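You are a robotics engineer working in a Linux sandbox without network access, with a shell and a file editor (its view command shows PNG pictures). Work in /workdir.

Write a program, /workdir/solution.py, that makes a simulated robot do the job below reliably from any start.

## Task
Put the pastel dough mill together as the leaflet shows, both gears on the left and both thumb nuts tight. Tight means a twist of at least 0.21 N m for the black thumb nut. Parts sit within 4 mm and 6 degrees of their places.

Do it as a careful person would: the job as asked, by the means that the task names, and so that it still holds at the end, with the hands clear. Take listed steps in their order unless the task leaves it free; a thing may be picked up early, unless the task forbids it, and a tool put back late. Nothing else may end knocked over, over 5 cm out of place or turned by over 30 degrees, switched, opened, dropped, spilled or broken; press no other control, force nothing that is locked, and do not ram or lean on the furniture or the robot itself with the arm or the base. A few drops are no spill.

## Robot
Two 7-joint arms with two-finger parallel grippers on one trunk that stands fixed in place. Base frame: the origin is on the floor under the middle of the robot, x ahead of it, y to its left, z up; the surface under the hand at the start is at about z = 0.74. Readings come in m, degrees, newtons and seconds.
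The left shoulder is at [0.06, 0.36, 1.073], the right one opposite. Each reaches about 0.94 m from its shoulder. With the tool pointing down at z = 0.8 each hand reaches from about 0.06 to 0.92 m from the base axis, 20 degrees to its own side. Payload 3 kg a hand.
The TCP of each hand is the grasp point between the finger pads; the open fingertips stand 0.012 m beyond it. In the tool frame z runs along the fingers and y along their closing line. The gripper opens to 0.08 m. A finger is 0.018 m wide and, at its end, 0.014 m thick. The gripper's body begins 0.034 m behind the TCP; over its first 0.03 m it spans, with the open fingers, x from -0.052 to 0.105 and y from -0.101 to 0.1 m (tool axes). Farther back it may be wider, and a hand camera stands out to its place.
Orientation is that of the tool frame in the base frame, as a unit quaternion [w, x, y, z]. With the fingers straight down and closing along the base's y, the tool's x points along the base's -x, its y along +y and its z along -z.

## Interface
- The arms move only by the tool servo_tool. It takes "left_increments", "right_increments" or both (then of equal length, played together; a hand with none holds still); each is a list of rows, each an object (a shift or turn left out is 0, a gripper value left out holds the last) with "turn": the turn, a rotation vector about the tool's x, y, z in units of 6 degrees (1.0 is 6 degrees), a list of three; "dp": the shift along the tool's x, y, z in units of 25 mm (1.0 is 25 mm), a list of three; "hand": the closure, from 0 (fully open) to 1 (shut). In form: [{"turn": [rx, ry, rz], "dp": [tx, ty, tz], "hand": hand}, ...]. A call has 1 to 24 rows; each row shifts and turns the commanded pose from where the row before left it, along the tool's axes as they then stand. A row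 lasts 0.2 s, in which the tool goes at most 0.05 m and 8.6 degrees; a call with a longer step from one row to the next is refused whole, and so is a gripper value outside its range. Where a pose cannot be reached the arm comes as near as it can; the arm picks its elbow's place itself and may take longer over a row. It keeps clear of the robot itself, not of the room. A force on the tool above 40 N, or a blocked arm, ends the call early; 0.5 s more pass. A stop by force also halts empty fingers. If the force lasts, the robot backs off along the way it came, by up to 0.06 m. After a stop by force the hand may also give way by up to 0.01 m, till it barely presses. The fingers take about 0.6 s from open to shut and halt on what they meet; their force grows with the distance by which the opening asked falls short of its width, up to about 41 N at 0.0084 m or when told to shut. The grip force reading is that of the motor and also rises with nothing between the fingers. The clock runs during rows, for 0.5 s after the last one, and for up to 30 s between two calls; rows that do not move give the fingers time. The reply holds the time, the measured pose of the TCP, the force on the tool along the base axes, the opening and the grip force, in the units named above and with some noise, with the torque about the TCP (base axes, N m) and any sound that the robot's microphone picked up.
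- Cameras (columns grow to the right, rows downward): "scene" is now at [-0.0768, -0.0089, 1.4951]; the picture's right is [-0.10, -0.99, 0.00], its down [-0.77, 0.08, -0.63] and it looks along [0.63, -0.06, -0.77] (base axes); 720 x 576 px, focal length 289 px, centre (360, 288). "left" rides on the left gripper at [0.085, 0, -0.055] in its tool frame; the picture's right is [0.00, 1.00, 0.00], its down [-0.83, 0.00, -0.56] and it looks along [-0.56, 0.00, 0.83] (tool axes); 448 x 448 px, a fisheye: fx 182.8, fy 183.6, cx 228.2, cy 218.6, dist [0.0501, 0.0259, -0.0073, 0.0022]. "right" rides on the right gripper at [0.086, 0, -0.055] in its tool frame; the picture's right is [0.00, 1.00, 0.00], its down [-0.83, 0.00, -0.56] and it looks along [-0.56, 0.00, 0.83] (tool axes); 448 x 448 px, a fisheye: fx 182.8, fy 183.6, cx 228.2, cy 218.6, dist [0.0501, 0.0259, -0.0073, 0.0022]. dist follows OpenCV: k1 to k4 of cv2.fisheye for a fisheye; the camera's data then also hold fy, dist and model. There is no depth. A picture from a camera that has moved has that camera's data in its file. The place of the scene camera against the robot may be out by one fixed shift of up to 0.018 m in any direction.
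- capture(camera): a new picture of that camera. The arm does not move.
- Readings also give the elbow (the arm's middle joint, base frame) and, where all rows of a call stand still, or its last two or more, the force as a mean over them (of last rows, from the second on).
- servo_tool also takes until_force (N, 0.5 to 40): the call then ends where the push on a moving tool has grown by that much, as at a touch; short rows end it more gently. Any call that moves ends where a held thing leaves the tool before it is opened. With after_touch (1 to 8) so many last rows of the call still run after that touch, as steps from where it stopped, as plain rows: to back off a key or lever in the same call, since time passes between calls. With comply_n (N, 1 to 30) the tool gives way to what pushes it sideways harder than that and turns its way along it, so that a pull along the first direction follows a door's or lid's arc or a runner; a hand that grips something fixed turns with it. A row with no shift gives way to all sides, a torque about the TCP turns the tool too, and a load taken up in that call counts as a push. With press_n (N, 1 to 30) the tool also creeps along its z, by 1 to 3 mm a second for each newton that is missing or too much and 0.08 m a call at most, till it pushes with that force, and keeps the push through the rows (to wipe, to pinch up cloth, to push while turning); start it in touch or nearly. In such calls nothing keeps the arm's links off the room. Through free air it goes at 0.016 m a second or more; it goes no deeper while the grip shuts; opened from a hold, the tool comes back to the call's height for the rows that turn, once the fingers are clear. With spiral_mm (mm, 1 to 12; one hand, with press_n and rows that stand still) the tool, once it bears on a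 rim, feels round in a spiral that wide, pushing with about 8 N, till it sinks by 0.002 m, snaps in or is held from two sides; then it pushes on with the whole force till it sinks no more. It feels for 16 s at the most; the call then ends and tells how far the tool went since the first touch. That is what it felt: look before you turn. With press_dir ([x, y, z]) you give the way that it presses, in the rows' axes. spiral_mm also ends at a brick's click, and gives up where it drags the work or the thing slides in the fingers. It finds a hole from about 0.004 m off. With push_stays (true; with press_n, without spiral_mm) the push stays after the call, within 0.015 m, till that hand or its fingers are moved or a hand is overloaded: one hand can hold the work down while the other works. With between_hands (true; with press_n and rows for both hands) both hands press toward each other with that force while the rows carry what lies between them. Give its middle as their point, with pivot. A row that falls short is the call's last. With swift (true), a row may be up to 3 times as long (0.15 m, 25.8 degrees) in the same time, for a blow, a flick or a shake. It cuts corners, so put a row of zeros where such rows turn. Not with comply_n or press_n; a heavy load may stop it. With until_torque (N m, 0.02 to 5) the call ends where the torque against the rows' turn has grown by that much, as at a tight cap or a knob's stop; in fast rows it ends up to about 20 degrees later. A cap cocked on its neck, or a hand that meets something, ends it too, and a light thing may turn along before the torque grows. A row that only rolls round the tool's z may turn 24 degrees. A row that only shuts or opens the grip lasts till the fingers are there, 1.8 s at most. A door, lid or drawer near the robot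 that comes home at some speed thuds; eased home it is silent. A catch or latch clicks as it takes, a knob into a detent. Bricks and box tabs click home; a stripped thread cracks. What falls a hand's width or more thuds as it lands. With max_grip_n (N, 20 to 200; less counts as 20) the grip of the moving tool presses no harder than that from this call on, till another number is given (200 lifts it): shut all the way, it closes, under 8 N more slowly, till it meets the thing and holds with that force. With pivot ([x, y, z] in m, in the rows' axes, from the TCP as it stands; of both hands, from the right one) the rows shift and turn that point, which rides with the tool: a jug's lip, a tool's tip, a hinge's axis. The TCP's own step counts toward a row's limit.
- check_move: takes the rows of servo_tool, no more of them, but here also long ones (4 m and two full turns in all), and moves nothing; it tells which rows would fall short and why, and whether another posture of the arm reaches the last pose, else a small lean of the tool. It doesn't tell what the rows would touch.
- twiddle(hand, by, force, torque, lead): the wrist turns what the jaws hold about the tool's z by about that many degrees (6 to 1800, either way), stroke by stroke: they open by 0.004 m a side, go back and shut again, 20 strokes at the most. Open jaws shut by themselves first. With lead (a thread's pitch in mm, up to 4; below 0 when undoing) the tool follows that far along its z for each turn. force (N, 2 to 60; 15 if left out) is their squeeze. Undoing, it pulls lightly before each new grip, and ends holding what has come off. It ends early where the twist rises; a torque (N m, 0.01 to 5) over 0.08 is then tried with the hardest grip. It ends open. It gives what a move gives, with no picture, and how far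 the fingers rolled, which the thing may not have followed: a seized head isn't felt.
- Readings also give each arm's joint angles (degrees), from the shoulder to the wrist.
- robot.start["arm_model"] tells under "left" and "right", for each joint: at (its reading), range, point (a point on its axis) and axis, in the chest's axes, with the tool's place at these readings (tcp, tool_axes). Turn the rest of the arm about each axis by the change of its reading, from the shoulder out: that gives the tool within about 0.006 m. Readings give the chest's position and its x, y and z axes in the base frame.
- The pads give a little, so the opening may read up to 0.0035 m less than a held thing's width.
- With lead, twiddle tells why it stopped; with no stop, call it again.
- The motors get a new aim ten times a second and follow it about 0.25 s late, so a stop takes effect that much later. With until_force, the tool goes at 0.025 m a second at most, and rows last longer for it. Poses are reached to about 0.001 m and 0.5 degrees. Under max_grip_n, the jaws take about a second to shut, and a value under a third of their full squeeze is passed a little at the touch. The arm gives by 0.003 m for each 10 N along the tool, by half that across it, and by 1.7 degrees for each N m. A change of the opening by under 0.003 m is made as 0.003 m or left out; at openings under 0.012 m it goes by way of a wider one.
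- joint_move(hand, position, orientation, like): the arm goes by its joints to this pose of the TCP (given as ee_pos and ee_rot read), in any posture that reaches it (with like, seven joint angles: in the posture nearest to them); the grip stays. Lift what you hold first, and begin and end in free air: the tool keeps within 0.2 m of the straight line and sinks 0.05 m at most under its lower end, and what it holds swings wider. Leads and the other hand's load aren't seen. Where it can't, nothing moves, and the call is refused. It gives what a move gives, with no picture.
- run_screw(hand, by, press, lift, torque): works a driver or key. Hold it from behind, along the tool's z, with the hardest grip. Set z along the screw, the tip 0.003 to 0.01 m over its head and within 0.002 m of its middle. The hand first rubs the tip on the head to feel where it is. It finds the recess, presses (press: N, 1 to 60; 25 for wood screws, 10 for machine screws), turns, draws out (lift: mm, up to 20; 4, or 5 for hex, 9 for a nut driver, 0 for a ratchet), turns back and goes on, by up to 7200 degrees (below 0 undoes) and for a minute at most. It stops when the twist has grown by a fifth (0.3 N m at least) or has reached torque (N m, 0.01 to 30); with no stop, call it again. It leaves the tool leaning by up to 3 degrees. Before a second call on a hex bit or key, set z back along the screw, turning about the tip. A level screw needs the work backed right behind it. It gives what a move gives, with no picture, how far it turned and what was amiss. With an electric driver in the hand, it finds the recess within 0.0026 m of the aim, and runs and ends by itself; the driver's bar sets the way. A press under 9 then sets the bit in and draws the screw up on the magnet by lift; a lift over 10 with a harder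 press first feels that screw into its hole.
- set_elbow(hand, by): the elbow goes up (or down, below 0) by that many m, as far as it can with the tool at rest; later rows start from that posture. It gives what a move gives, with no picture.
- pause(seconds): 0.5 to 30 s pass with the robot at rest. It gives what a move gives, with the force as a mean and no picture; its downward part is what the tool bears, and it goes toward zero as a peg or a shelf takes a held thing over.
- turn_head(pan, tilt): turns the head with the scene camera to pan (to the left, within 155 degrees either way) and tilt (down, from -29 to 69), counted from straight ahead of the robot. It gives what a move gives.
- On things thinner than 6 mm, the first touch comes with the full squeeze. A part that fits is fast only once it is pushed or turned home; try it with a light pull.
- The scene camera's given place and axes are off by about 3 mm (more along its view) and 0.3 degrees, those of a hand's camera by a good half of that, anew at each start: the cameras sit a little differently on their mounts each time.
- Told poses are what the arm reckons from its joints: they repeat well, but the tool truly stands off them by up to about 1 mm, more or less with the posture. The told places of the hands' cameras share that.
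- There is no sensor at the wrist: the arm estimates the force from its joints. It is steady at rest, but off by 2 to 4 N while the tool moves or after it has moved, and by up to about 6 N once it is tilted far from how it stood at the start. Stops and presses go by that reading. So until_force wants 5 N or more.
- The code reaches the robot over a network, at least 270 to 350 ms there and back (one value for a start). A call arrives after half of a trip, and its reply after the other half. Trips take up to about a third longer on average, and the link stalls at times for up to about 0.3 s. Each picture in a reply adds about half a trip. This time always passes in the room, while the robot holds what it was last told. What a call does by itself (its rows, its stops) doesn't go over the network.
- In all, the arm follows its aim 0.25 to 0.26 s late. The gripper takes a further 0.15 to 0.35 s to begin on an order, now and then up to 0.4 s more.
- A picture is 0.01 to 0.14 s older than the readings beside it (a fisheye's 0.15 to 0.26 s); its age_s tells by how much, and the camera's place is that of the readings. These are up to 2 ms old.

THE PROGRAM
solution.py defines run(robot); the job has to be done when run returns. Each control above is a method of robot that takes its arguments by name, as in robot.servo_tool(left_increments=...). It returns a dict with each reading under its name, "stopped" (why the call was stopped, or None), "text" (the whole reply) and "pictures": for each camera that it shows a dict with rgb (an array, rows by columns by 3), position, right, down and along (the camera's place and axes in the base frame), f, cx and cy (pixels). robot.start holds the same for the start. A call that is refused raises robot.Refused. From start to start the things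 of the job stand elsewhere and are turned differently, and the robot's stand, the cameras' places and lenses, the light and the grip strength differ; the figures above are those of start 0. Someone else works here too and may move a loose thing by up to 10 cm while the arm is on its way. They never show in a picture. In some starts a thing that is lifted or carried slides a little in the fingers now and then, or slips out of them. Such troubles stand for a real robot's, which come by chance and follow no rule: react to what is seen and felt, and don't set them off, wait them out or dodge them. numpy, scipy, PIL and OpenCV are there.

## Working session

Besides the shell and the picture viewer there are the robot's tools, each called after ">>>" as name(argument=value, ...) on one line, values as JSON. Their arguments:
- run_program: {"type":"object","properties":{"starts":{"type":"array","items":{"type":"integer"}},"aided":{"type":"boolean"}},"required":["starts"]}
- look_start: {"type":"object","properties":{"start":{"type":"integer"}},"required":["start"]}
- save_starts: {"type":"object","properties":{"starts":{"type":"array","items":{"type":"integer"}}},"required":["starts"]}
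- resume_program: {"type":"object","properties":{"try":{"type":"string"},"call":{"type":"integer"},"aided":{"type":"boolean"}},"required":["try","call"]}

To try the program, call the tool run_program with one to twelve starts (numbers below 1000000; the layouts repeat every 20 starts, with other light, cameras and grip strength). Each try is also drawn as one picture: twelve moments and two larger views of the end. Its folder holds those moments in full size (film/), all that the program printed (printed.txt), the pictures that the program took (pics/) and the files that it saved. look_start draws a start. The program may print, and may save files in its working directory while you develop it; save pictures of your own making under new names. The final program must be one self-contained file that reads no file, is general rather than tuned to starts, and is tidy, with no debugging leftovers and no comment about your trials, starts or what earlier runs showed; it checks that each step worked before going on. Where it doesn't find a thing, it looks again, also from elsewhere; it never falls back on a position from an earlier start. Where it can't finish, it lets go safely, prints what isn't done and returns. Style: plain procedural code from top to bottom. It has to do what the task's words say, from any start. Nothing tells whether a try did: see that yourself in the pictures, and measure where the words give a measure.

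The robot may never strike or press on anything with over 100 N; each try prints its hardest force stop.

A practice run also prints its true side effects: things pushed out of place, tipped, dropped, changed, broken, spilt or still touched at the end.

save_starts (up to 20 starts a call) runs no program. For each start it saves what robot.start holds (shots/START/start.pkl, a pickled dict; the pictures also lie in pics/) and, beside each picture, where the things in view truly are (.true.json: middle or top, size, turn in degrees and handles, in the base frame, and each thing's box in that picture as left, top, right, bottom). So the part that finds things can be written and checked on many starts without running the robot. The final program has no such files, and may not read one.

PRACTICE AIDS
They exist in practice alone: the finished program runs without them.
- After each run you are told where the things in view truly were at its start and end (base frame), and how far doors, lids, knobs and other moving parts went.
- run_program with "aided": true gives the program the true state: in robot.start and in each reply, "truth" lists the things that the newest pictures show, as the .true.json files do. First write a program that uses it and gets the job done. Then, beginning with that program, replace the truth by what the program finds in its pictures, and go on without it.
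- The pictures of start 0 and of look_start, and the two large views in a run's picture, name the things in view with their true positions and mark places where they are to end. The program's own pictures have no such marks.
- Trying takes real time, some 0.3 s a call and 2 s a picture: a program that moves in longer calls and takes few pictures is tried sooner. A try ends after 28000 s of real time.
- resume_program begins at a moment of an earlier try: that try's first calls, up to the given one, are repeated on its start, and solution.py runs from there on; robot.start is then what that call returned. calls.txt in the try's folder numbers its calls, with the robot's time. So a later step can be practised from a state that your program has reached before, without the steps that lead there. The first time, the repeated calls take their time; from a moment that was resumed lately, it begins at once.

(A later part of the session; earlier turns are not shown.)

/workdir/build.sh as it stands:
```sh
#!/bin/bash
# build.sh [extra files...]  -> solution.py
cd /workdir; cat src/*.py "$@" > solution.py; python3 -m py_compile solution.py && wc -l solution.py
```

```bash
cd /workdir; cat src/h_handling.py src/i_job.py
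```

```text
# ---------------------------------------------------------------- handling the parts

PROBES = [(0, 0), (0, 0), (1.2, 0), (-1.2, 0), (0, 1), (0, -1), (2.4, 0), (-2.4, 0),
          (1.2, 1.2), (-1.2, -1.2), (1.2, -1.2), (-1.2, 1.2), (3.6, 0), (-3.6, 0)]


def pick_up(part, plan):
    """Looks at the part from its side and again just before the hand goes down, and takes it."""
    hand, part.pose = plan.hand, plan.pose
    T = part.pose @ plan.grasp
    views = [look_from(hand, T @ turn(np.copysign(90, polar(hand, T)[2]) * Z))]
    set_opening(hand, plan.opening)
    views.append(look_from(hand, shift(*80 * way_in(T)) @ T))
    if not recheck(views, part):
        raise Setback('not everything lies where it was seen')
    T = part.pose @ plan.grasp
    S.misses.append(T)
    if not can_grasp(height_map(without(S.things, part), 2), plan, T):
        raise Setback('the hand has no room at the %s' % part.kind)
    for back, stride in ((50, 5), (12, 5), (4, 4), (0, 2)):
        if not ease(hand, shift(*back * way_in(T)) @ T, stride):
            lose(part)
            raise Setback('the hand touched something on its way to the %s' % part.kind)
    shut = set_opening(hand, 0)
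    views = among([look(hand)], without(S.things, part))
    T = views[0]['tool']
    squared = part.pose @ plan.grasp @ inv(plan.hold)
    centred = T @ shift(y=-(inv(T) @ squared @ plan.hold)[1, 3]) @ inv(T) @ squared
    pose = fit(part.kind, centred, views, (0.01, 0.5, 1, 0.01, 0.01, 3), about=T)
    if not shut or abs(opening(hand) - plan.width) > 4 or grade(part.kind, pose, views) < 0.25 - allowance(part):
        lose(part)
        raise Setback('the fingers did not get the %s as planned' % part.kind)
    S.misses.pop()
    part.hand, part.width, part.grip = hand, opening(hand), inv(T) @ pose
    S.things, S.held = without(S.things, part), part


def check_grip(view):
    """Brings the grip up to date where the held part has slid down or turned between the pads."""
    part, views, T = S.held, among([view], S.things), view['tool']
    about = T @ turn(np.degrees(np.arctan2(-T[2, 0], -T[2, 2])) * Y)
    by_stem = part.kind == 'top bearing' and part.width < 17
    slid = sweep(part.kind, T @ part.grip, views, (0, 0, 7, 0, 0, 21 * by_stem), about)
    slid = fit(part.kind, slid, views, (0.01, 0.3, 3, 0.01, 0.01, 5 if by_stem else 1), about=about)
    turned = sweep(part.kind, slid, views, (7, 0, 7, 0, min(28, 2100 / extent(part.kind)), 0), about)
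    turned = fit(part.kind, turned, views, (3, 0.3, 3, 0.1, 5, 1), about=about)
    scores = [grade(part.kind, pose, views) for pose in (T @ part.grip, slid, turned)]
    risen = slid[2, 3] > (T @ part.grip)[2, 3] + 0.5
    best = np.argmax(scores - np.array([0, 0.12 if risen else 0.03, 0.12]))
    part.grip = inv(T) @ (T @ part.grip, slid, turned)[best]
    if best == 2 and extent(part.kind) < 100:
        raise Setback('the %s has turned in the fingers' % part.kind)


def let_go(pose):
    """Opens the fingers a little; the part is then expected at this pose."""
    part, S.held = S.held, None
    part.pose = pose
    S.things.append(part)
    set_opening(part.hand, part.width + 8)


def free_places(part, lying, cramped):
    """Places for the held part lying thus, the handiest first. Where the table is cramped, places nearer to its edge,
    nearer to other things and harder for the arm will do."""
    edge, spare, most_strain = (50, 10, MOST_STRAIN) if cramped else (50 + extent(part.kind) / 2, 30, 2)
    near, far, room = (height_map(S.things, margin) for margin in (8, spare, 135))
    hand, spots, options = part.hand, grid((600, 0), (400, 600), 20), []
    spots = spots[on_table(spots, edge) & (near[map_cells(spots)] == 0)]
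    costs = 4.0 * (room[map_cells(spots)] > 0) + 4 * (room[map_cells(spots)] > 47)
    costs += np.abs(norm(spots[:, :2] - tool(hand)[:2, 3]) - 100) / 50
    costs += np.abs(norm(spots[:, :2] - (60, 360 * SIDE[hand])) - 560) / 70
    for k, yaw in product(np.argsort(costs)[:800 if cramped else 400], range(0, 360, 30)):
        place = shift(*spots[k]) @ turn(yaw * Z)
        pose = place @ lying
        T, points = pose @ inv(part.grip), carry(pose, cloud(part.kind, 4.0))
        if (len(options) < 80 and strain(hand, T) < most_strain and not far[map_cells(points)].any()
                and on_table(points, 25).all() and headroom(near, arm_points(hand, T, part.width + 8)) > 0.5):
            askew = angle(pose[:3, 0], -Y) if part.kind in ROLLERS else abs(polar(hand, T)[2] + 45 * SIDE[hand])
            options.append((costs[k] + strain(hand, T) + askew / 22, place))
    return [place for _, place in sorted(options, key=lambda option: option[0])[:12]]


def set_aside():
    """Sets the held part down on a free spot, upright if it can, and turned so that it is easy to take again."""
    part, hand = S.held, S.held.hand
    for cramped, (_, lying, at_rest) in product((False, True), ways_down(part.kind, part.grip)[:4]):
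        for place in free_places(part, lying, cramped):
            T = place @ lying @ inv(part.grip)
            if within_reach(hand, [shift(z=100) @ T, T]):
                travel(hand, T)
                if ease(hand, shift(z=5) @ T):
                    ease(hand, shift(z=-2) @ T, 1.5)
                return let_go(place @ at_rest)
    raise Setback('there is no free spot for the %s' % part.kind)


def aim_at_seat(step, views):
    """Takes a new view of the frame and the held part, and gives the pose of the seat as the camera sees it."""
    part = S.held
    view = look(part.hand)
    check_grip(view)
    seated = [thing for thing in S.things if thing.seated]
    views += among([view], seated + [new_thing(part.kind, view['tool'] @ part.grip)])
    frame = fit('frame', S.frame.pose, views[-2:], (2, 2, 1, 0.1, 0.1, 0.5), about=S.frame.pose @ step.seat)
    return frame @ step.seat


def start_thread(hand):
    """Turns the held nut a little under a light push. Tells whether it then withstands a light pull."""
    height = tool(hand)[2, 3]
    call('servo_tool', **{hand + '_increments': [{'turn': [0, 0, FIRST_TURN / 36]}] * 6}, press_n=5)
    ease(hand, shift(z=7) @ tool(hand), 1)
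    return tool(hand)[2, 3] < height + 2


def lower_into(step):
    """Lowers the held part into its seat, feeling for the way in if it meets a rim. Gives the pose of the seat."""
    part, hand, views = S.held, S.held.hand, []
    heights = height_map(S.things, 2)
    travel(hand, S.frame.pose @ step.seat @ inv(part.grip))
    for count, probe in enumerate([None] + PROBES):
        seat = aim_at_seat(step, views)
        goal = seat @ shift(z=step.thread) @ inv(part.grip)
        drop = drop_at(heights, hand, S.frame.pose @ step.seat @ inv(seat) @ goal, part.width)
        askew = norm(part.grip[:2, 2]) > 0.06 or norm(part.grip[:2, 3]) > 2.5 or part.grip[2, 3] > 29
        if drop > step.slack or (askew and part.kind == 'thumb nut'):
            raise Setback('the %s has slid too far in the fingers' % part.kind)
        if probe is None:
            heights_over_seat = tool(hand)[2, 3] - goal[2, 3], step.entry + 10
            if not all(ease(hand, shift(z=height) @ goal) for height in heights_over_seat):
                raise Setback('the %s touched something above its seat' % part.kind)
            continue
        goal = shift(*seat[:3, :3] @ np.r_[probe, 0]) @ goal
        end = drop or -4
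        stages = [(step.entry + 6, 5), (step.entry + 3, 3), (max(step.entry - 6, end), 1)]
        stages += [(end + 8, 5), (end, 2)] if step.entry - 6 > end else []
        all(ease(hand, shift(z=height) @ goal, stride) for height, stride in stages)
        down = tool(hand)[2, 3] - goal[2, 3] < step.slack + min(count / 4, 2)
        if down and (not step.thread or start_thread(hand)):
            return seat
        follow(hand, line(tool(hand), shift(z=goal[2, 3] + step.entry + 10 - tool(hand)[2, 3]) @ tool(hand), 6, 2))
    raise Setback('the %s does not go into its seat' % part.kind)


def round_nut(hand, seat, roll):
    """The tool pose in which the fingers stand round a nut on its stud."""
    return from_polar(hand, *polar(hand, seat @ DOWN)[:2], roll, 164)


def nip_up(hand, seat):
    """Gives a nut a slow last turn, with a grip that slips before the thread is at risk. Tells the greatest twist
    that the nut bore over three readings on end."""
    roll = np.clip(polar(hand, tool(hand))[2], LAST_TURN - 100, 100)
    if not (ease(hand, round_nut(hand, seat, roll)) and set_opening(hand, 0, max_grip_n=NUT_GRIP)):
        raise Setback('the fingers did not get round the thumb nut')
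    rows = {hand + '_increments': [{'turn': [0, 0, 0.25]}] * 2}
    twists = [call('servo_tool', **rows)[hand + '_wrist_torque'][2] for _ in range(LAST_TURN // 3)]
    set_opening(hand, 48, max_grip_n=200)
    unloaded = call('pause', seconds=0.5)[hand + '_wrist_torque'][2]
    return np.convolve(twists, np.ones(3) / 3, 'valid').max() - unloaded


def tighten(nut, seat):
    """Turns a nut down on its stud till it is tight, taking it afresh for each spell of turning."""
    hand = nut.hand
    if norm(tool(hand)[:3, 3] - seat[:3, 3]) > 45:
        look_from(hand, round_nut(hand, seat, 0))
        set_opening(hand, 48)
        if not ease(hand, round_nut(hand, seat, 0)):
            raise Setback('the hand touched something on its way to the thumb nut')
    for _ in range(8):
        stopped = call('twiddle', hand=hand, by=1800, force=15, torque=STOP_TWIST, lead=NUT_PITCH)['stopped'] or ''
        ease(hand, round_nut(hand, seat, polar(hand, tool(hand))[2]))
        views = among([look(hand)], without(S.things, nut))
        pose = sweep(nut.kind, seat @ shift(z=3.5), views, (0, 0, 7, 0, 0, 0))
        nut.pose = fit(nut.kind, pose, views, (0.05, 0.05, 3, 0.1, 0.1, 0.1))
        if 'hold nothing' in stopped or grade(nut.kind, nut.pose, views) < 0.3:
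            lose(nut)
            raise Setback('the thumb nut has left its stud')
        twist = nip_up(hand, seat) if 'torque asked for' in stopped else 0
        if twist >= TIGHT_TWIST:
            print('The thumb nut bears a twist of %.2f N m.' % twist)
            return
    raise Setback('the thumb nut does not come tight')


def check_seat(part, seat):
    """Looks at a part from all round to see that it sits in its seat."""
    views = among(look_round(part.hand, seat[:3, 3], 170), without(S.things, part))
    aside = sweep(part.kind, seat, views, (4, 0, 4, 0, 4, 0), seat @ shift(*middle(part.kind)))
    poses = [fit(part.kind, pose, views, (3, 3, 3, 1, 1, 2)) for pose in (seat, aside)]
    scores = [grade(part.kind, pose, views) for pose in poses]
    part.pose = right_way_round(part, poses[int(scores[1] > scores[0] + 0.04)], views)
    if max(scores) < 0.45:
        lose(part)
        raise Setback('the %s is not in its seat' % part.kind)
    if apart(part.kind, part.pose, seat) > 4:
        raise Setback('the %s sits askew' % part.kind)
    part.pose, part.seated = seat, True


def slide_clear(part, hand, start, way, pressing):
    """Gently slides a part that can't be grasped. Fingers that are to press on it have to feel its top first."""
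    part.moves += 1
    travel(hand, start)
    set_opening(hand, 0)
    if ease(hand, shift(z=10) @ start) and ease(hand, shift(z=-8 * pressing) @ start, 2) != pressing:
        here = tool(hand)
        forces = dict(press_n=8, press_dir=(-here[2, :3]).tolist(), until_force=20) if pressing else dict(until_force=9)
        follow(hand, line(here, shift(*way) @ here, 3, 2), **forces)
        part.pose = shift(*(tool(hand) - here)[:2, 3]) @ part.pose
        ease(hand, shift(*12 * Z - way / 8) @ tool(hand))


def make_room(parts, step):
    """Sets one of these parts down in a better way or slides it clear, or takes a loose thing out of the way."""
    loose = [thing for thing in S.things if not thing.seated and thing.kind not in FIXTURES + (parts[0].kind,)]
    near = [thing for thing in loose if thing.moves < 3 and min(gap(thing, each) for each in parts + [S.frame]) < 90]
    near.sort(key=lambda thing: (thing.moves, -carry(thing.pose, cloud(thing.kind, 4.0))[:, 2].max()))
    stuck = [part for part in parts if part.moves and not fitting_plans(part, step)]
    in_the_way = [thing for thing, part in product(near, stuck) if fitting_plans(part, step, thing)]
    for thing in sorted(in_the_way + parts + near, key=lambda thing: thing.moves // 6):
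        slide = thing.kind == step.kind and thing.losses and plan_sliding(thing)
        rather_slide = slide and thing.moves < 5 and thing.kind not in ROLLERS + ('flour pan',)
        plan = plan_moving(thing, square=rather_slide)
        if plan:
            thing.moves += 1
            pick_up(thing, plan)
            return set_aside()
        if slide:
            slide_clear(thing, *slide)
            break
    for part in parts:
        lose(part)
    raise Setback('no %s could be got hold of as it lay' % parts[0].kind)


def fit_part(step):
    """One go at a step. Tells whether it is done; if not, room has been made for the next go."""
    seat = S.frame.pose @ step.seat
    parts = all_of(step.kind)
    if not parts:
        raise Setback('no %s is to be seen' % step.kind)
    parts.sort(key=lambda part: norm((part.pose - seat)[:3, 3]))
    parts = [part for part in parts if norm((part.pose - seat)[:2, 3]) < 15] or parts
    for part in parts:
        fell_in = apart(part.kind, part.pose, seat @ shift(z=step.thread / 2)) < 4 + step.thread / 2
        if fell_in and part.kind != 'flour pan':
            part.hand = nearer_hand(seat[:3, 3])
        else:
            plan = first_in_reach(fitting_plans(part, step))
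            if not plan:
                continue
            pick_up(part, plan)
            seat = lower_into(step)
            let_go(seat @ shift(z=step.thread))
        if step.thread:
            tighten(part, seat)
        check_seat(part, S.frame.pose @ step.seat)
        return True
    make_room(parts, step)
    return False


def raise_hands():
    for hand in SIDE:
        if tool(hand)[2, 3] < 200:
            if S.shut.get(hand):
                set_opening(hand, opening(hand) + 8)
            follow(hand, line(tool(hand), shift(z=200 - tool(hand)[2, 3]) @ tool(hand), 20, 2))


def recover():
    """Frees the hands after a setback and finds out where things are."""
    part = S.held
    if part:
        set_aside()
        lose(part)
    raise_hands()
    for hand in SIDE:
        untwist(hand)
    take_stock()


# ---------------------------------------------------------------- the job

def step(kind, x, y, z, yaw, entry, slack, thread=0.0):
    """A part's seat in the frame, how high above it the way gets narrow, how high above it the part may be let go,
    and how far it has to be screwed down."""
    return SimpleNamespace(kind=kind, seat=shift(x, y, z) @ turn(yaw * Z), entry=entry, slack=slack, thread=thread)


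STEPS = [
    step('flour pan', 0, 0, 8, -90, 3, 2),
    step('bottom bearing', 0, 75, 40, 0, 88, 73),
    step('bottom bearing', 0, -75, 40, 0, 88, 73),
    step('hand wheel roller', 0, 0, 62, -90, 7, 4),
    step('spacer block', 0, 75, 62, 0, 66, 51),
    step('spacer block', 0, -75, 62, 0, 66, 51),
    step('plain roller', 0, 0, 104, -90, 7, 4),
    step('top bearing', 0, 75, 104, 0, 24, 9),
    step('top bearing', 0, -75, 104, 0, 24, 9),
    step('top plate', 0, 0, 128, -90, 19, 3),
    step('thumb nut', -22, 75, 136, 0, 0, 3.5, 7.5),
    step('thumb nut', 22, -75, 136, 0, 0, 3.5, 7.5),
]


def report(setback):
    print('At %.0f s, %s.' % (S.read['clock'], setback))


def do_step(step):
    """Has several goes at a step. Tells whether it is done."""
    shaken, S.barred, S.misses = bool(S.missing), [], []
    for _ in range(20):
        try:
            if shaken:
                recover()
            shaken = False
            if fit_part(step):
                return True
        except Setback as setback:
            report(setback)
            shaken = True
    return False


def wind_up():
    """Sets down what is held, at worst on what lies under it, and takes both hands clear."""
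    for attempt in range(4):
        try:
            if S.held and attempt < 2:
                set_aside()
            elif S.held:
                hand = S.held.hand
                ease(hand, resting(S.held.kind, tool(hand) @ S.held.grip) @ inv(S.held.grip), 3)
                let_go(tool(hand) @ S.held.grip)
            raise_hands()
            for hand in SIDE:
                park(hand)
            return
        except Setback as setback:
            report(setback)


def run(robot):
    S.robot, S.read, S.held = robot, dict(robot.start), None
    S.frame, S.things, S.missing = new_thing('frame'), [], [new_thing(kind) for kind in STOCK]
    S.rays, S.table_tone, S.shut, S.barred, S.misses = {}, {}, {}, [], []
    S.mount = {hand: inv(tool(hand)) @ told_pose(robot.start['pictures'][hand]) for hand in SIDE}
    to_do = list(STEPS)
    try:
        search(find_workplace())
        while to_do and do_step(to_do[0]):
            to_do.pop(0)
    except Setback as setback:
        report(setback)
    wind_up()
    print('Not done: ' + ', '.join(step.kind for step in to_do) if to_do else 'The mill is together.')
```

```bash
cd /workdir; cat dev/h_drop4.py; echo ------; cat dev/log.py; echo ------; cat dev/h_short.py; echo -----; cat dev/st3.py; echo ----; cat runs/062_start20/printed.txt | cut -c1-200 | tail -40
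```

```text
# ---- development only: lets each small part fall once on its way
DROPS = {'bottom bearing': 1, 'spacer block': 1, 'top bearing': 1, 'thumb nut': 1}
_follow, _lower, _do, _pick, _rng, _due = follow, lower_into, do_step, pick_up, [], [False, None]
class _Drop(Exception): pass
def _at(T):
    A = inv(S.frame.pose) @ T
    return '%.0f,%.0f,%.0f up%.1f,%.1f,%.1f' % (*A[:3, 3], *A[2, :3])
def do_step(step):
    if not _rng: _rng.append(np.random.default_rng(int(S.robot.start['left_ee_pos'][0] * 1e4)))
    for k in range(DROPS.get(step.kind, 0), -1, -1):
        _due[0] = k > 0
        try: r = _do(step); step.kind in DROPS and say('=' + ('ok' if r else 'FAIL')); flush(); return r
        except _Drop: pass
def pick_up(part, plan):
    if _due[1] is not None and (part.kind in DROPS or not plan.then):
        say('f' if plan.then else 'm' + part.kind[0]); _log.write('%.0f %s %s %s w%.0f/%.0f ln%.0f\n' % (S.read['clock'], part.kind, _at(plan.pose), bool(plan.then), plan.width, plan.span, angle(-Z, (plan.pose @ plan.grasp)[:3, 2]))); _log.flush()
    _pick(part, plan)
def lower_into(step):
    if not _due[0]: return _lower(step)
    part, hand, rng = S.held, S.held.hand, _rng[0]
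    goal = S.frame.pose @ step.seat @ inv(part.grip)
    caught = []
    globals()['follow'] = lambda h, poses, **o: caught.append(poses) or True
    try: travel(hand, goal)
    finally: globals()['follow'] = _follow
    poses = caught[0][:-3]; n = len(poses)
    mode = rng.choice(['way', 'way', 'way', 'over'])
    if mode == 'over':
        _follow(hand, poses); k = rng.integers(1, 12)
        poses = line(tool(hand), goal, 5, 2)[:k] + []
        poses += [poses[-1]] * 2; k = len(poses) - 1
    else:
        k = rng.integers(max(2, n // 4), n)
        if mode == 'tilt':
            k = max(2, n // 3); _follow(hand, poses[:k])
            A = shift(z=max(0, 150 - tool(hand)[2, 3]) + 30) @ tool(hand); _follow(hand, line(tool(hand), A, 20, 5))
            poses = line(A, A @ turn((rng.uniform(-30, 30), rng.uniform(-25, 25), 0)), 20, 6); poses += [poses[-1]] * 2; k = len(poses) - 1
    if k > 20: _follow(hand, poses[:k - 20]); poses, k = poses[k - 20:], 20
    rows = rows_through([tool(hand)] + poses[:k + 1]) + [{}] * 2
    for row in rows[max(k - 2, 0):]: row['hand'] = 1 - (part.width + 4) / 80
    S.held = None; call('servo_tool', **{hand + '_increments': rows}); S.shut[hand] = False
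    part.pose = tool(hand) @ part.grip; lose(part); _due[1] = 1
    say('%.0f %s' % (S.read['clock'], part.kind[:3])); _log.write('%.0f drop %s\n' % (S.read['clock'], _at(part.pose)))
    raise _Drop()
def report(setback):
    t = str(setback); _log.write('%.0f !! %s\n' % (S.read['clock'], t)); _log.flush()
    say('!' + next((k for k in ('slipped', 'did not get', 'no room', 'touched', 'turned', 'askew', 'not in its', 'to be seen', 'hold of', 'does not go', 'not everything', 'held up', 'slid') if k in t), t).split()[-1])
_log, _line = open('story.txt', 'w'), []
say = _line.append
def flush():
    if len(_line) > 5 or '=FAIL' in _line: print(*_line)
    _line.clear()
------


# ---- development only: logs every reply
import pickle as _pk, time as _tm
_run = run
def run(robot):
    f = open('log.pkl', 'wb')
    def strip(r):
        r = dict(r); r['pictures'] = {c: {k: v for k, v in p.items() if k != 'rgb'} for c, p in (r.get('pictures') or {}).items()}
        return r
    _pk.dump(('start', {}, strip(robot.start)), f)
    class W:
        start = robot.start; Refused = robot.Refused
        def __getattr__(s, n):
            def g(**kw):
                try: r = getattr(robot, n)(**kw)
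                except robot.Refused as e:
                    _pk.dump((n, kw, str(e)), f); f.flush(); raise
                _pk.dump((n, kw, strip(r)), f); f.flush(); return r
            return g
    t0, c0 = _tm.time(), _tm.process_time()
    try: _run(W())
    finally: print('real %.0f cpu %.0f' % (_tm.time() - t0, _tm.process_time() - c0))
------


# ---- development only: gives up early
_report, _n = report, []
def report(setback):
    _report(setback); _n.append(1)
    if 'to be seen' in str(setback) or len(_n) > 12: raise SystemError('enough')
_run0 = run
def run(robot):
    with suppress(SystemError): _run0(robot)
-----
exec(open('/workdir/dev/off.py').read())
park=lambda h:None; within_reach=lambda h,p:True
A=turn(30*Z)@DOWN@turn(20*Y)@shift(9,0,-12); print('lowest tip',carry(A,hand_points(0))[:,2].min().round(2))
for n in sys.argv[1:]:
    st,views=pickle.load(open('/tmp/st_%s.pkl'%n,'rb')); vars(S).update(st); S.things=S.things+S.missing; p=S.things[-1]
    print(n,p.kind,(inv(S.frame.pose)@p.pose)[:3,3].round(),'lanes',len(free_lanes(p)))
    for go in range(3):
        t0=time.time(); pl=plan_sliding(p)
        if not pl: print('   none','%.0fs'%(time.time()-t0)); break
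        h,T,way,press=pl; A=inv(S.frame.pose)@T
        print('  ',h,'drag' if press else 'push',A[:3,3].round(),'way',way.round(),'y',A[:3,1].round(1),'z',A[:3,2].round(1),'%.0fs'%(time.time()-t0),flush=True)
        p.pose=shift(*way*(1 if press else 1-12/norm(way)))@p.pose; t0=time.time()
        pl=first_in_reach(with_room(p,grasps(p,moving_holds(p.kind),0,0,8),without(S.things,p))); print('      then',pl and (round(pl.cost,1),pl.width),'%.0fs'%(time.time()-t0),flush=True)
        if pl: break
----
At 1228 s, no top plate could be got hold of as it lay.
   thumb -167,-141,1 up-0.0,-0.0,1.0 move w31/31 ln8
   top p -89,-73,16 up-0.1,0.1,1.0 move w58/58 ln22
At 1336 s, the hand has no room at the top plate.
   top p -89,-73,17 up-0.1,0.2,1.0 move w58/58 ln24
At 1366 s, the hand has no room at the top plate.
At 1403 s, no top plate could be got hold of as it lay.
At 1432 s, no top plate could be got hold of as it lay.
At 1476 s, no top plate could be got hold of as it lay.
At 1520 s, no top plate could be got hold of as it lay.
At 1564 s, no top plate could be got hold of as it lay.
At 1607 s, no top plate could be got hold of as it lay.
At 1651 s, no top plate could be got hold of as it lay.
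At 1695 s, no top plate could be got hold of as it lay.
At 1738 s, no top plate could be got hold of as it lay.
At 1782 s, no top plate could be got hold of as it lay.
real 1119 cpu 601
```

```bash
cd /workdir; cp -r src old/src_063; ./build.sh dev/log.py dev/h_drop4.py
```

```text
1774 solution.py
```

>>> run_program(starts=[21,24,25,27,28,29,30,33,36,37,38,39], aided=true)

```text
start 21: the program ran to its end; ended at 1272 s after 349 calls; force stops 0; side effects: none; picture: runs/064_start21/film.png
truly, at the start (base frame, m): flour pan middle [0.596, 0.276, 0.751], turned 98.0 degrees; bottom bearing middle [0.427, 0.25, 0.751], turned -124.0 degrees; bottom bearing middle [0.559, 0.124, 0.751], turned -72.0 degrees; hand wheel roller middle [0.747, -0.181, 0.769], turned 59.0 degrees; spacer block middle [0.724, -0.015, 0.761], turned -142.0 degrees; spacer block middle [0.618, 0.157, 0.761], turned 93.0 degrees; plain roller middle [0.543, -0.357, 0.78], turned -89.0 degrees; top bearing middle [0.516, 0.411, 0.761], turned 142.0 degrees; top bearing middle [0.5, 0.221, 0.761], turned 77.0 degrees; top plate middle [0.453, -0.076, 0.758], turned -84.0 degrees; black thumb nut middle [0.475, -0.219, 0.752], turned 86.0 degrees; black thumb nut middle [0.48, -0.31, 0.752], turned -69.0 degrees; roller rest middle [0.583, -0.363, 0.761], turned -89.0 degrees; wooden rest middle [0.453, -0.076, 0.747], turned -84.0 degrees; leaflet middle [0.955, 0.196, 0.873], turned -89.0 degrees
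truly, at the end (base frame, m): flour pan middle [0.607, -0.049, 0.759], turned 90.0 degrees; bottom bearing middle [0.608, 0.025, 0.791], turned 90.0 degrees; bottom bearing middle [0.613, -0.079, 0.763], turned 121.0 degrees; hand wheel roller middle [0.787, -0.273, 0.769], turned -60.0 degrees; spacer block middle [0.641, 0.181, 0.761], turned 150.0 degrees; spacer block middle [0.661, 0.26, 0.761], turned 0.0 degrees; plain roller middle [0.543, -0.357, 0.78], turned -89.0 degrees; top bearing middle [0.516, 0.411, 0.761], turned 142.0 degrees; top bearing middle [0.5, 0.221, 0.761], turned 77.0 degrees; top plate middle [0.719, -0.561, 0.744], turned -120.0 degrees; black thumb nut middle [0.561, -0.6, 0.752], turned 63.0 degrees; black thumb nut middle [0.48, -0.31, 0.752], turned -69.0 degrees
mb !get f 320 bot mh ms ms mt mt mh mh !of !of !of !of !of !of !of !of !of !of !of !of !of =FAIL
Not done: bottom bearing, hand wheel roller, spacer block, spacer block, plain roller, top bearing, top bearing, top plate, thumb nut, thumb nut
real 2979 cpu 564

start 24: the program ran to its end; ended at 1850 s after 565 calls; force stops 1, the hardest at 40 N; side effects: ps mid0 on the floor; picture: runs/064_start24/film.png
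truly, at the start (base frame, m): flour pan middle [0.511, 0.312, 0.751], turned -130.0 degrees; bottom bearing middle [0.629, 0.053, 0.751], turned -97.0 degrees; bottom bearing middle [0.408, 0.21, 0.751], turned -28.0 degrees; hand wheel roller middle [0.677, -0.085, 0.769], turned 25.0 degrees; spacer block middle [0.285, -0.051, 0.761], turned 20.0 degrees; spacer block middle [0.627, 0.407, 0.761], turned -89.0 degrees; plain roller middle [0.431, -0.277, 0.78], turned -88.0 degrees; top bearing middle [0.344, 0.215, 0.761], turned 79.0 degrees; top bearing middle [0.337, 0.281, 0.761], turned 119.0 degrees; top plate middle [0.374, 0.045, 0.758], turned -108.0 degrees; black thumb nut middle [0.398, -0.144, 0.752], turned -172.0 degrees; black thumb nut middle [0.308, -0.134, 0.752], turned -136.0 degrees; leaflet middle [0.815, 0.24, 0.873], turned -97.0 degrees; roller rest middle [0.471, -0.282, 0.761], turned -88.0 degrees
truly, at the end (base frame, m): flour pan middle [0.508, 0.0, 0.759], turned 90.0 degrees; bottom bearing middle [0.508, -0.075, 0.791], turned 90.0 degrees; hand wheel roller middle [0.508, -0.017, 0.802], turned -90.0 degrees; spacer block middle [0.151, 0.435, 0.011], turned -46.0 degrees; spacer block middle [0.508, 0.075, 0.823], turned 90.0 degrees; plain roller middle [0.66, -0.278, 0.76], turned -90.0 degrees; top bearing middle [0.344, 0.215, 0.761], turned 79.0 degrees; top bearing middle [0.337, 0.281, 0.761], turned 119.0 degrees; top plate middle [0.58, 0.36, 0.744], turned -90.0 degrees; black thumb nut middle [0.601, -0.5, 0.752], turned -135.0 degrees; black thumb nut middle [0.308, -0.134, 0.752], turned -136.0 degrees
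!of f 327 bot mb mb mb f =ok
mp mt mt mt !of !of !of !of !of !of !of !of !of !of !of !of !of !of !of !of =FAIL
Not done: spacer block, plain roller, top bearing, top bearing, top plate, thumb nut, thumb nut
real 4718 cpu 1106

start 25: the program ran to its end; ended at 2211 s after 2140 calls; force stops 0; side effects: none; picture: runs/064_start25/film.png
truly, at the start (base frame, m): flour pan middle [0.5, 0.249, 0.751], turned 178.0 degrees; bottom bearing middle [0.399, 0.362, 0.751], turned 27.0 degrees; bottom bearing middle [0.526, 0.449, 0.751], turned 129.0 degrees; hand wheel roller middle [0.626, -0.039, 0.769], turned 41.0 degrees; spacer block middle [0.342, 0.372, 0.761], turned -20.0 degrees; spacer block middle [0.367, 0.184, 0.761], turned -80.0 degrees; plain roller middle [0.403, -0.244, 0.78], turned -83.0 degrees; top bearing middle [0.382, 0.236, 0.761], turned -131.0 degrees; top bearing middle [0.64, 0.285, 0.761], turned 27.0 degrees; top plate middle [0.367, 0.035, 0.758], turned -91.0 degrees; black thumb nut middle [0.291, -0.085, 0.752], turned 3.0 degrees; black thumb nut middle [0.31, -0.162, 0.752], turned -60.0 degrees; leaflet middle [0.824, 0.336, 0.873], turned -101.0 degrees; roller rest middle [0.444, -0.246, 0.761], turned -83.0 degrees; wooden rest middle [0.367, 0.035, 0.747], turned -91.0 degrees
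truly, at the end (base frame, m): flour pan middle [0.509, 0.049, 0.759], turned 90.0 degrees; bottom bearing middle [0.508, 0.125, 0.791], turned -90.0 degrees; hand wheel roller middle [0.509, 0.034, 0.802], turned -90.0 degrees; spacer block middle [0.509, 0.124, 0.823], turned -90.0 degrees; spacer block middle [0.508, -0.025, 0.823], turned 90.0 degrees; plain roller middle [0.509, 0.057, 0.844], turned -90.0 degrees; top bearing middle [0.508, 0.124, 0.865], turned 90.0 degrees; top bearing middle [0.957, -0.056, 0.751], turned 5.0 degrees; top plate middle [0.661, -0.301, 0.744], turned -90.0 degrees; black thumb nut middle [0.291, -0.085, 0.752], turned 3.0 degrees; black thumb nut middle [0.31, -0.162, 0.752], turned -60.0 degrees
ms f 780 spa ms !everything ms f =ok
f 1161 top mt mt !of !of !of !of !of !of !of !of !of !of !of !of !of !of !of !of !of !of =FAIL
Not done: top bearing, top plate, thumb nut, thumb nut
real 4996 cpu 302

start 27: the program ran to its end; ended at 3133 s after 1349 calls; force stops 0; side effects: none; picture: runs/064_start27/film.png
truly, at the start (base frame, m): flour pan middle [0.574, 0.37, 0.751], turned 100.0 degrees; bottom bearing middle [0.557, 0.214, 0.751], turned 99.0 degrees; bottom bearing middle [0.511, 0.265, 0.751], turned -175.0 degrees; hand wheel roller middle [0.646, -0.269, 0.78], turned -106.0 degrees; spacer block middle [0.485, 0.367, 0.761], turned 150.0 degrees; spacer block middle [0.626, 0.211, 0.761], turned -103.0 degrees; plain roller middle [0.576, -0.225, 0.78], turned -106.0 degrees; top bearing middle [0.365, 0.237, 0.761], turned 103.0 degrees; top bearing middle [0.422, 0.219, 0.761], turned -140.0 degrees; top plate middle [0.424, 0.086, 0.758], turned -85.0 degrees; black thumb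 nut middle [0.47, -0.094, 0.752], turned 169.0 degrees; black thumb nut middle [0.432, -0.211, 0.752], turned -148.0 degrees; roller rest middle [0.613, -0.242, 0.761], turned -106.0 degrees; leaflet middle [0.809, 0.326, 0.873], turned -90.0 degrees; wooden rest middle [0.424, 0.086, 0.747], turned -85.0 degrees
truly, at the end (base frame, m): flour pan middle [0.557, 0.05, 0.759], turned 90.0 degrees; hand wheel roller middle [0.558, 0.033, 0.802], turned -90.0 degrees; spacer block middle [0.558, 0.125, 0.823], turned -90.0 degrees; spacer block middle [0.558, -0.025, 0.823], turned -90.0 degrees; plain roller middle [0.558, 0.057, 0.844], turned -90.0 degrees; top bearing middle [0.558, -0.025, 0.865], turned 89.0 degrees; top bearing middle [0.558, 0.125, 0.865], turned -90.0 degrees; top plate middle [0.558, 0.05, 0.872], turned 90.0 degrees; black thumb nut middle [0.536, 0.125, 0.888], turned -45.0 degrees; black thumb nut middle [0.58, -0.025, 0.888], turned 37.0 degrees
mb mb f 424 bot mb mb !up mb mp mt ms mt mt mt mt mt mb f =ok
f 1059 spa ms f !slipped ms f =ok
ms f 1322 spa ms !touched ms ms f =ok
f 1766 top mt mt f !slipped mt mt !slipped mt mt !slipped mt mt !slipped mt mt f =ok
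The thumb nut bears a twist of 0.55 N m.
The thumb nut bears a twist of 0.48 N m.
f 2707 thu !of mt mt mt f =ok
The mill is together.
real 5518 cpu 277

start 28: the program ran to its end; ended at 2469 s after 957 calls; force stops 1, the hardest at 40 N; side effects: none; picture: runs/064_start28/film.png
truly, at the start (base frame, m): flour pan middle [0.736, 0.403, 0.751], turned -37.0 degrees; bottom bearing middle [0.616, 0.481, 0.751], turned 93.0 degrees; bottom bearing middle [0.738, -0.03, 0.751], turned 34.0 degrees; hand wheel roller middle [0.712, -0.195, 0.78], turned -83.0 degrees; spacer block middle [0.411, 0.235, 0.761], turned 51.0 degrees; spacer block middle [0.59, 0.225, 0.761], turned -147.0 degrees; plain roller middle [0.629, -0.182, 0.78], turned -83.0 degrees; top bearing middle [0.66, 0.228, 0.761], turned -53.0 degrees; top bearing middle [0.427, 0.334, 0.761], turned -80.0 degrees; top plate middle [0.439, 0.024, 0.758], turned -80.0 degrees; black thumb nut middle [0.511, -0.149, 0.752], turned 81.0 degrees; black thumb nut middle [0.458, -0.239, 0.752], turned 72.0 degrees; roller rest middle [0.67, -0.184, 0.761], turned -83.0 degrees; wooden rest middle [0.439, 0.024, 0.747], turned -80.0 degrees
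truly, at the end (base frame, m): flour pan middle [0.609, 0.051, 0.759], turned -90.0 degrees; hand wheel roller middle [0.608, 0.033, 0.802], turned -90.0 degrees; spacer block middle [0.608, 0.125, 0.823], turned -90.0 degrees; spacer block middle [0.608, -0.025, 0.823], turned 90.0 degrees; plain roller middle [0.608, 0.056, 0.844], turned -90.0 degrees; top bearing middle [0.608, 0.125, 0.865], turned -90.0 degrees; top bearing middle [0.608, -0.026, 0.865], turned -90.0 degrees; top plate middle [0.608, 0.05, 0.872], turned -90.0 degrees; black thumb nut middle [0.63, -0.025, 0.888], turned -22.0 degrees; black thumb nut middle [0.586, 0.125, 0.888], turned 57.0 degrees
mb f 284 bot mh !of !of !of !of !of mp mt !slipped ms mt mt mb mt mp mt mp mt !slipped mb f =ok
The thumb nut bears a twist of 0.40 N m.
The thumb nut bears a twist of 0.49 N m.
mt f 2139 thu mt f =ok
The mill is together.
real 4948 cpu 243

start 29: the program ran to its end; ended at 1739 s after 662 calls; force stops 0; side effects: none; picture: runs/064_start29/film.png
truly, at the start (base frame, m): flour pan middle [0.396, 0.261, 0.751], turned -107.0 degrees; bottom bearing middle [0.603, 0.264, 0.751], turned 80.0 degrees; bottom bearing middle [0.524, 0.321, 0.751], turned -104.0 degrees; hand wheel roller middle [0.776, -0.096, 0.769], turned -124.0 degrees; spacer block middle [0.341, 0.112, 0.761], turned 110.0 degrees; spacer block middle [0.62, 0.153, 0.761], turned 93.0 degrees; plain roller middle [0.509, -0.3, 0.78], turned -96.0 degrees; top bearing middle [0.498, 0.269, 0.761], turned 173.0 degrees; top bearing middle [0.557, 0.46, 0.761], turned -102.0 degrees; top plate middle [0.424, 0.038, 0.758], turned -101.0 degrees; black thumb nut middle [0.457, -0.161, 0.752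], turned -79.0 degrees; black thumb nut middle [0.402, -0.17, 0.752], turned -12.0 degrees; roller rest middle [0.548, -0.31, 0.761], turned -96.0 degrees; leaflet middle [0.849, 0.285, 0.873], turned -83.0 degrees; wooden rest middle [0.424, 0.038, 0.747], turned -101.0 degrees
truly, at the end (base frame, m): flour pan middle [0.558, 0.0, 0.759], turned -90.0 degrees; hand wheel roller middle [0.559, -0.015, 0.802], turned -90.0 degrees; spacer block middle [0.558, 0.075, 0.823], turned -90.0 degrees; spacer block middle [0.558, -0.076, 0.823], turned -90.0 degrees; plain roller middle [0.559, 0.008, 0.844], turned -90.0 degrees; top bearing middle [0.558, -0.076, 0.865], turned -90.0 degrees; top bearing middle [0.558, 0.075, 0.865], turned -90.0 degrees; top plate middle [0.558, 0.0, 0.872], turned -90.0 degrees; black thumb nut middle [0.536, 0.075, 0.888], turned -85.0 degrees; black thumb nut middle [0.58, -0.075, 0.888], turned 81.0 degrees
mt mt mt f 928 top mt !touched mt mt f =ok
The thumb nut bears a twist of 0.45 N m.
The thumb nut bears a twist of 0.42 N m.
The mill is together.
real 3632 cpu 121

start 30: the program ran to its end; ended at 3349 s after 1296 calls; force stops 0; side effects: ps top1 on the floor; picture: runs/064_start30/film.png
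truly, at the start (base frame, m): flour pan middle [0.5, 0.148, 0.751], turned 112.0 degrees; bottom bearing middle [0.28, 0.181, 0.751], turned -126.0 degrees; bottom bearing middle [0.391, 0.24, 0.751], turned -124.0 degrees; hand wheel roller middle [0.619, -0.144, 0.769], turned 77.0 degrees; spacer block middle [0.598, 0.098, 0.761], turned -1.0 degrees; spacer block middle [0.353, 0.393, 0.761], turned 162.0 degrees; plain roller middle [0.398, -0.308, 0.78], turned -90.0 degrees; top bearing middle [0.387, 0.185, 0.761], turned -177.0 degrees; top bearing middle [0.341, 0.05, 0.761], turned 120.0 degrees; top plate middle [0.322, -0.084, 0.758], turned -78.0 degrees; black thumb nut middle [0.266, -0.261, 0.752], turned -26.0 degrees; black thumb nut middle [0.364, -0.438, 0.752], turned 84.0 degrees; roller rest middle [0.438, -0.315, 0.761], turned -90.0 degrees; leaflet middle [0.751, 0.267, 0.873], turned -84.0 degrees
truly, at the end (base frame, m): flour pan middle [0.457, -0.051, 0.759], turned 90.0 degrees; bottom bearing middle [0.458, -0.125, 0.791], turned -90.0 degrees; bottom bearing middle [0.458, 0.025, 0.791], turned 90.0 degrees; hand wheel roller middle [0.458, -0.067, 0.802], turned -90.0 degrees; spacer block middle [0.458, 0.025, 0.823], turned 90.0 degrees; spacer block middle [0.458, -0.125, 0.823], turned 90.0 degrees; plain roller middle [0.458, -0.043, 0.844], turned -90.0 degrees; top bearing middle [0.458, 0.025, 0.865], turned -91.0 degrees; top plate middle [0.322, -0.084, 0.758], turned -78.0 degrees; black thumb nut middle [0.266, -0.261, 0.752], turned -26.0 degrees; black thumb nut middle [0.364, -0.438, 0.752], turned 84.0 degrees
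f !get f 523 spa ms f !slipped ms !get ms f =ok
ms !slipped ms f 915 spa ms f =ok
!seen !seen !seen !seen !seen !seen !seen !seen !seen !seen !seen !seen !seen !seen !seen !seen !seen !seen !seen !seen =FAIL
Not done: top bearing, top plate, thumb nut, thumb nut
real 5367 cpu 296

start 33: the program ran to its end; ended at 2171 s after 659 calls; force stops 0; side effects: none; picture: runs/064_start33/film.png
truly, at the start (base frame, m): flour pan middle [0.507, 0.357, 0.751], turned 90.0 degrees; bottom bearing middle [0.686, -0.1, 0.751], turned 62.0 degrees; bottom bearing middle [0.363, 0.146, 0.751], turned 68.0 degrees; hand wheel roller middle [0.67, -0.267, 0.769], turned 75.0 degrees; spacer block middle [0.557, 0.186, 0.761], turned 114.0 degrees; spacer block middle [0.531, 0.105, 0.761], turned 158.0 degrees; plain roller middle [0.466, -0.322, 0.78], turned -81.0 degrees; top bearing middle [0.339, 0.05, 0.761], turned 14.0 degrees; top bearing middle [0.643, 0.068, 0.761], turned 53.0 degrees; top plate middle [0.419, -0.05, 0.758], turned -100.0 degrees; black thumb nut middle [0.39, -0.355, 0.752], turned -52.0 degrees; black thumb nut middle [0.369, -0.436, 0.752], turned -137.0 degrees; roller rest middle [0.506, -0.322, 0.761], turned -81.0 degrees; leaflet middle [0.801, 0.213, 0.873], turned -92.0 degrees; wooden rest middle [0.419, -0.05, 0.747], turned -100.0 degrees
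truly, at the end (base frame, m): flour pan middle [0.558, -0.101, 0.759], turned 91.0 degrees; hand wheel roller middle [0.558, -0.118, 0.802], turned -90.0 degrees; spacer block middle [0.558, -0.175, 0.823], turned 90.0 degrees; spacer block middle [0.558, -0.025, 0.823], turned 90.0 degrees; plain roller middle [0.558, -0.093, 0.844], turned -90.0 degrees; top bearing middle [0.558, -0.026, 0.865], turned -90.0 degrees; top bearing middle [0.558, -0.175, 0.865], turned 90.0 degrees; top plate middle [0.558, -0.1, 0.872], turned -90.0 degrees; black thumb nut middle [0.536, -0.025, 0.888], turned 101.0 degrees; black thumb nut middle [0.589, -0.233, 0.755], turned -75.0 degrees
The thumb nut bears a twist of 0.46 N m.
f 1295 thu !of !of !of !of !of !of !of !of !of !of !of !of !of !of !of !of !of !of !of !of =FAIL
Not done: thumb nut
real 4788 cpu 722

start 36: the program ran to its end; ended at 1801 s after 537 calls; force stops 0; side effects: ps mid0 on the floor; picture: runs/064_start36/film.png
truly, at the start (base frame, m): flour pan middle [0.577, 0.296, 0.751], turned 121.0 degrees; bottom bearing middle [0.386, 0.367, 0.751], turned -107.0 degrees; bottom bearing middle [0.449, 0.443, 0.751], turned 163.0 degrees; hand wheel roller middle [0.561, 0.051, 0.769], turned 94.0 degrees; spacer block middle [0.313, 0.28, 0.761], turned -45.0 degrees; spacer block middle [0.374, 0.285, 0.761], turned -133.0 degrees; plain roller middle [0.42, -0.243, 0.78], turned -91.0 degrees; top bearing middle [0.318, 0.23, 0.761], turned -75.0 degrees; top bearing middle [0.334, 0.436, 0.761], turned 73.0 degrees; top plate middle [0.307, 0.036, 0.758], turned -109.0 degrees; black thumb nut middle [0.264, -0.154, 0.752], turned 116.0 degrees; black thumb nut middle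 [0.304, -0.224, 0.752], turned 50.0 degrees; leaflet middle [0.756, 0.342, 0.873], turned -91.0 degrees; roller rest middle [0.46, -0.25, 0.761], turned -91.0 degrees; wooden rest middle [0.307, 0.036, 0.747], turned -109.0 degrees
truly, at the end (base frame, m): flour pan middle [0.459, 0.05, 0.759], turned 90.0 degrees; bottom bearing middle [0.458, -0.025, 0.791], turned -90.0 degrees; hand wheel roller middle [0.458, 0.033, 0.802], turned -90.0 degrees; spacer block middle [0.458, 0.125, 0.823], turned 89.0 degrees; plain roller middle [0.659, -0.279, 0.76], turned -90.0 degrees; top bearing middle [0.32, 0.281, 0.761], turned -120.0 degrees; top bearing middle [0.334, 0.436, 0.761], turned 73.0 degrees; top plate middle [0.66, -0.02, 0.744], turned -60.0 degrees; black thumb nut middle [0.264, -0.154, 0.752], turned 116.0 degrees; black thumb nut middle [0.304, -0.224, 0.752], turned 50.0 degrees
f 233 bot !of !of mb mb f =ok
f 766 spa mp mt mt mt mt !of !of !of !of !of !of !of !of !of !of !of !of !of !of !of =FAIL
Not done: spacer block, plain roller, top bearing, top bearing, top plate, thumb nut, thumb nut
real 4573 cpu 1114

start 37: the program ran to its end; ended at 2065 s after 687 calls; force stops 0; side effects: none; picture: runs/064_start37/film.png
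truly, at the start (base frame, m): flour pan middle [0.75, 0.292, 0.751], turned -98.0 degrees; bottom bearing middle [0.609, 0.272, 0.751], turned 45.0 degrees; bottom bearing middle [0.426, 0.401, 0.751], turned -132.0 degrees; hand wheel roller middle [0.845, -0.111, 0.769], turned -44.0 degrees; spacer block middle [0.495, 0.327, 0.761], turned 85.0 degrees; spacer block middle [0.6, 0.456, 0.761], turned -77.0 degrees; plain roller middle [0.538, -0.13, 0.78], turned -90.0 degrees; top bearing middle [0.439, 0.25, 0.761], turned 110.0 degrees; top bearing middle [0.56, 0.33, 0.761], turned -30.0 degrees; top plate middle [0.454, 0.1, 0.758], turned -93.0 degrees; black thumb nut middle [0.456, -0.09, 0.752], turned -114.0 degrees; black thumb nut middle [0.456, -0.265, 0.752], turned -69.0 degrees; roller rest middle [0.578, -0.136, 0.761], turned -90.0 degrees; wooden rest middle [0.454, 0.1, 0.747], turned -93.0 degrees
truly, at the end (base frame, m): flour pan middle [0.608, 0.099, 0.759], turned -90.0 degrees; bottom bearing middle [0.608, 0.025, 0.791], turned -90.0 degrees; hand wheel roller middle [0.608, 0.083, 0.802], turned -90.0 degrees; spacer block middle [0.608, 0.175, 0.823], turned -90.0 degrees; spacer block middle [0.608, 0.025, 0.823], turned 91.0 degrees; plain roller middle [0.608, 0.107, 0.844], turned -90.0 degrees; top bearing middle [0.608, 0.175, 0.865], turned -90.0 degrees; top bearing middle [0.815, 0.158, 0.757], turned 172.0 degrees; top plate middle [0.701, 0.461, 0.744], turned -90.0 degrees; black thumb nut middle [0.456, -0.09, 0.752], turned -114.0 degrees; black thumb nut middle [0.456, -0.265, 0.752], turned -69.0 degrees
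f 634 spa mp mt mt !of ms ms f =ok
mt mt f 1314 top !of !of !of !of !of !of !of !of !of !of !of !of !of !of !of !of !of !of !of !of =FAIL
Not done: top bearing, top plate, thumb nut, thumb nut
real 4682 cpu 780

start 38: the program ran to its end; ended at 2083 s after 1015 calls; force stops 0; side effects: none; picture: runs/064_start38/film.png
truly, at the start (base frame, m): flour pan middle [0.582, 0.177, 0.751], turned -120.0 degrees; bottom bearing middle [0.603, -0.11, 0.751], turned 123.0 degrees; bottom bearing middle [0.565, 0.002, 0.751], turned -71.0 degrees; hand wheel roller middle [0.676, -0.247, 0.769], turned -9.0 degrees; spacer block middle [0.474, 0.26, 0.761], turned 88.0 degrees; spacer block middle [0.345, 0.106, 0.761], turned 132.0 degrees; plain roller middle [0.401, -0.261, 0.78], turned -87.0 degrees; top bearing middle [0.342, 0.254, 0.761], turned 175.0 degrees; top bearing middle [0.409, 0.265, 0.761], turned -9.0 degrees; top plate middle [0.286, -0.035, 0.758], turned -110.0 degrees; black thumb nut middle [0.323, -0.254, 0.752], turned 86.0 degrees; black thumb nut middle [0.318, -0.381, 0.752], turned -91.0 degrees; leaflet middle [0.761, 0.24, 0.873], turned -93.0 degrees; roller rest middle [0.441, -0.265, 0.761], turned -87.0 degrees
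truly, at the end (base frame, m): flour pan middle [0.459, -0.049, 0.759], turned 90.0 degrees; bottom bearing middle [0.458, -0.125, 0.791], turned 90.0 degrees; bottom bearing middle [0.458, 0.025, 0.791], turned 90.0 degrees; hand wheel roller middle [0.458, -0.067, 0.806], turned -90.0 degrees; spacer block middle [0.474, 0.26, 0.761], turned 88.0 degrees; spacer block middle [0.345, 0.106, 0.761], turned 132.0 degrees; plain roller middle [0.401, -0.263, 0.78], turned -88.0 degrees; top bearing middle [0.342, 0.254, 0.761], turned 175.0 degrees; top bearing middle [0.409, 0.265, 0.761], turned -9.0 degrees; top plate middle [0.286, -0.035, 0.758], turned -110.0 degrees; black thumb nut middle [0.323, -0.254, 0.752], turned 86.0 degrees; black thumb nut middle [0.318, -0.381, 0.752], turned -91.0 degrees
f 256 bot !of mb mb mb f =ok
!slipped !askew !askew !askew !askew !askew !askew !askew !askew !askew !askew !askew !askew !askew !askew !askew !askew !askew !askew !askew
Not done: hand wheel roller, spacer block, spacer block, plain roller, top bearing, top bearing, top plate, thumb nut, thumb nut
real 4466 cpu 165

start 39: the program ran to its end; ended at 2136 s after 979 calls; force stops 0; side effects: none; picture: runs/064_start39/film.png
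truly, at the start (base frame, m): flour pan middle [0.506, 0.134, 0.751], turned 176.0 degrees; bottom bearing middle [0.296, 0.331, 0.751], turned 144.0 degrees; bottom bearing middle [0.527, 0.38, 0.751], turned -39.0 degrees; hand wheel roller middle [0.604, -0.269, 0.78], turned -113.0 degrees; spacer block middle [0.571, -0.063, 0.761], turned 72.0 degrees; spacer block middle [0.456, 0.285, 0.761], turned -73.0 degrees; plain roller middle [0.54, -0.216, 0.78], turned -113.0 degrees; top bearing middle [0.252, 0.269, 0.761], turned 88.0 degrees; top bearing middle [0.26, 0.155, 0.761], turned 18.0 degrees; top plate middle [0.306, -0.002, 0.758], turned -61.0 degrees; black thumb nut middle [0.32, -0.182, 0.752], turned 175.0 degrees; black thumb nut middle [0.255, -0.331, 0.752], turned 74.0 degrees; leaflet middle [0.737, 0.176, 0.873], turned -85.0 degrees; roller rest middle [0.574, -0.237, 0.761], turned -113.0 degrees
truly, at the end (base frame, m): flour pan middle [0.458, -0.05, 0.759], turned -90.0 degrees; hand wheel roller middle [0.458, -0.068, 0.802], turned -90.0 degrees; spacer block middle [0.458, -0.125, 0.823], turned 90.0 degrees; spacer block middle [0.458, 0.025, 0.823], turned -90.0 degrees; plain roller middle [0.458, -0.043, 0.844], turned -90.0 degrees; top bearing middle [0.458, -0.125, 0.865], turned 90.0 degrees; top bearing middle [0.458, 0.025, 0.865], turned 90.0 degrees; top plate middle [0.458, -0.05, 0.872], turned -90.0 degrees; black thumb nut middle [0.48, -0.125, 0.888], turned -2.0 degrees; black thumb nut middle [0.436, 0.025, 0.888], turned -157.0 degrees
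ms ms f 604 spa f =ok
The thumb nut bears a twist of 0.48 N m.
f 1079 thu !of mt mt !room mt mt !room mt !room mt f =ok
The thumb nut bears a twist of 0.40 N m.
mt mt mt f 1764 thu mt mt f =ok
The mill is together.
real 4598 cpu 197
```

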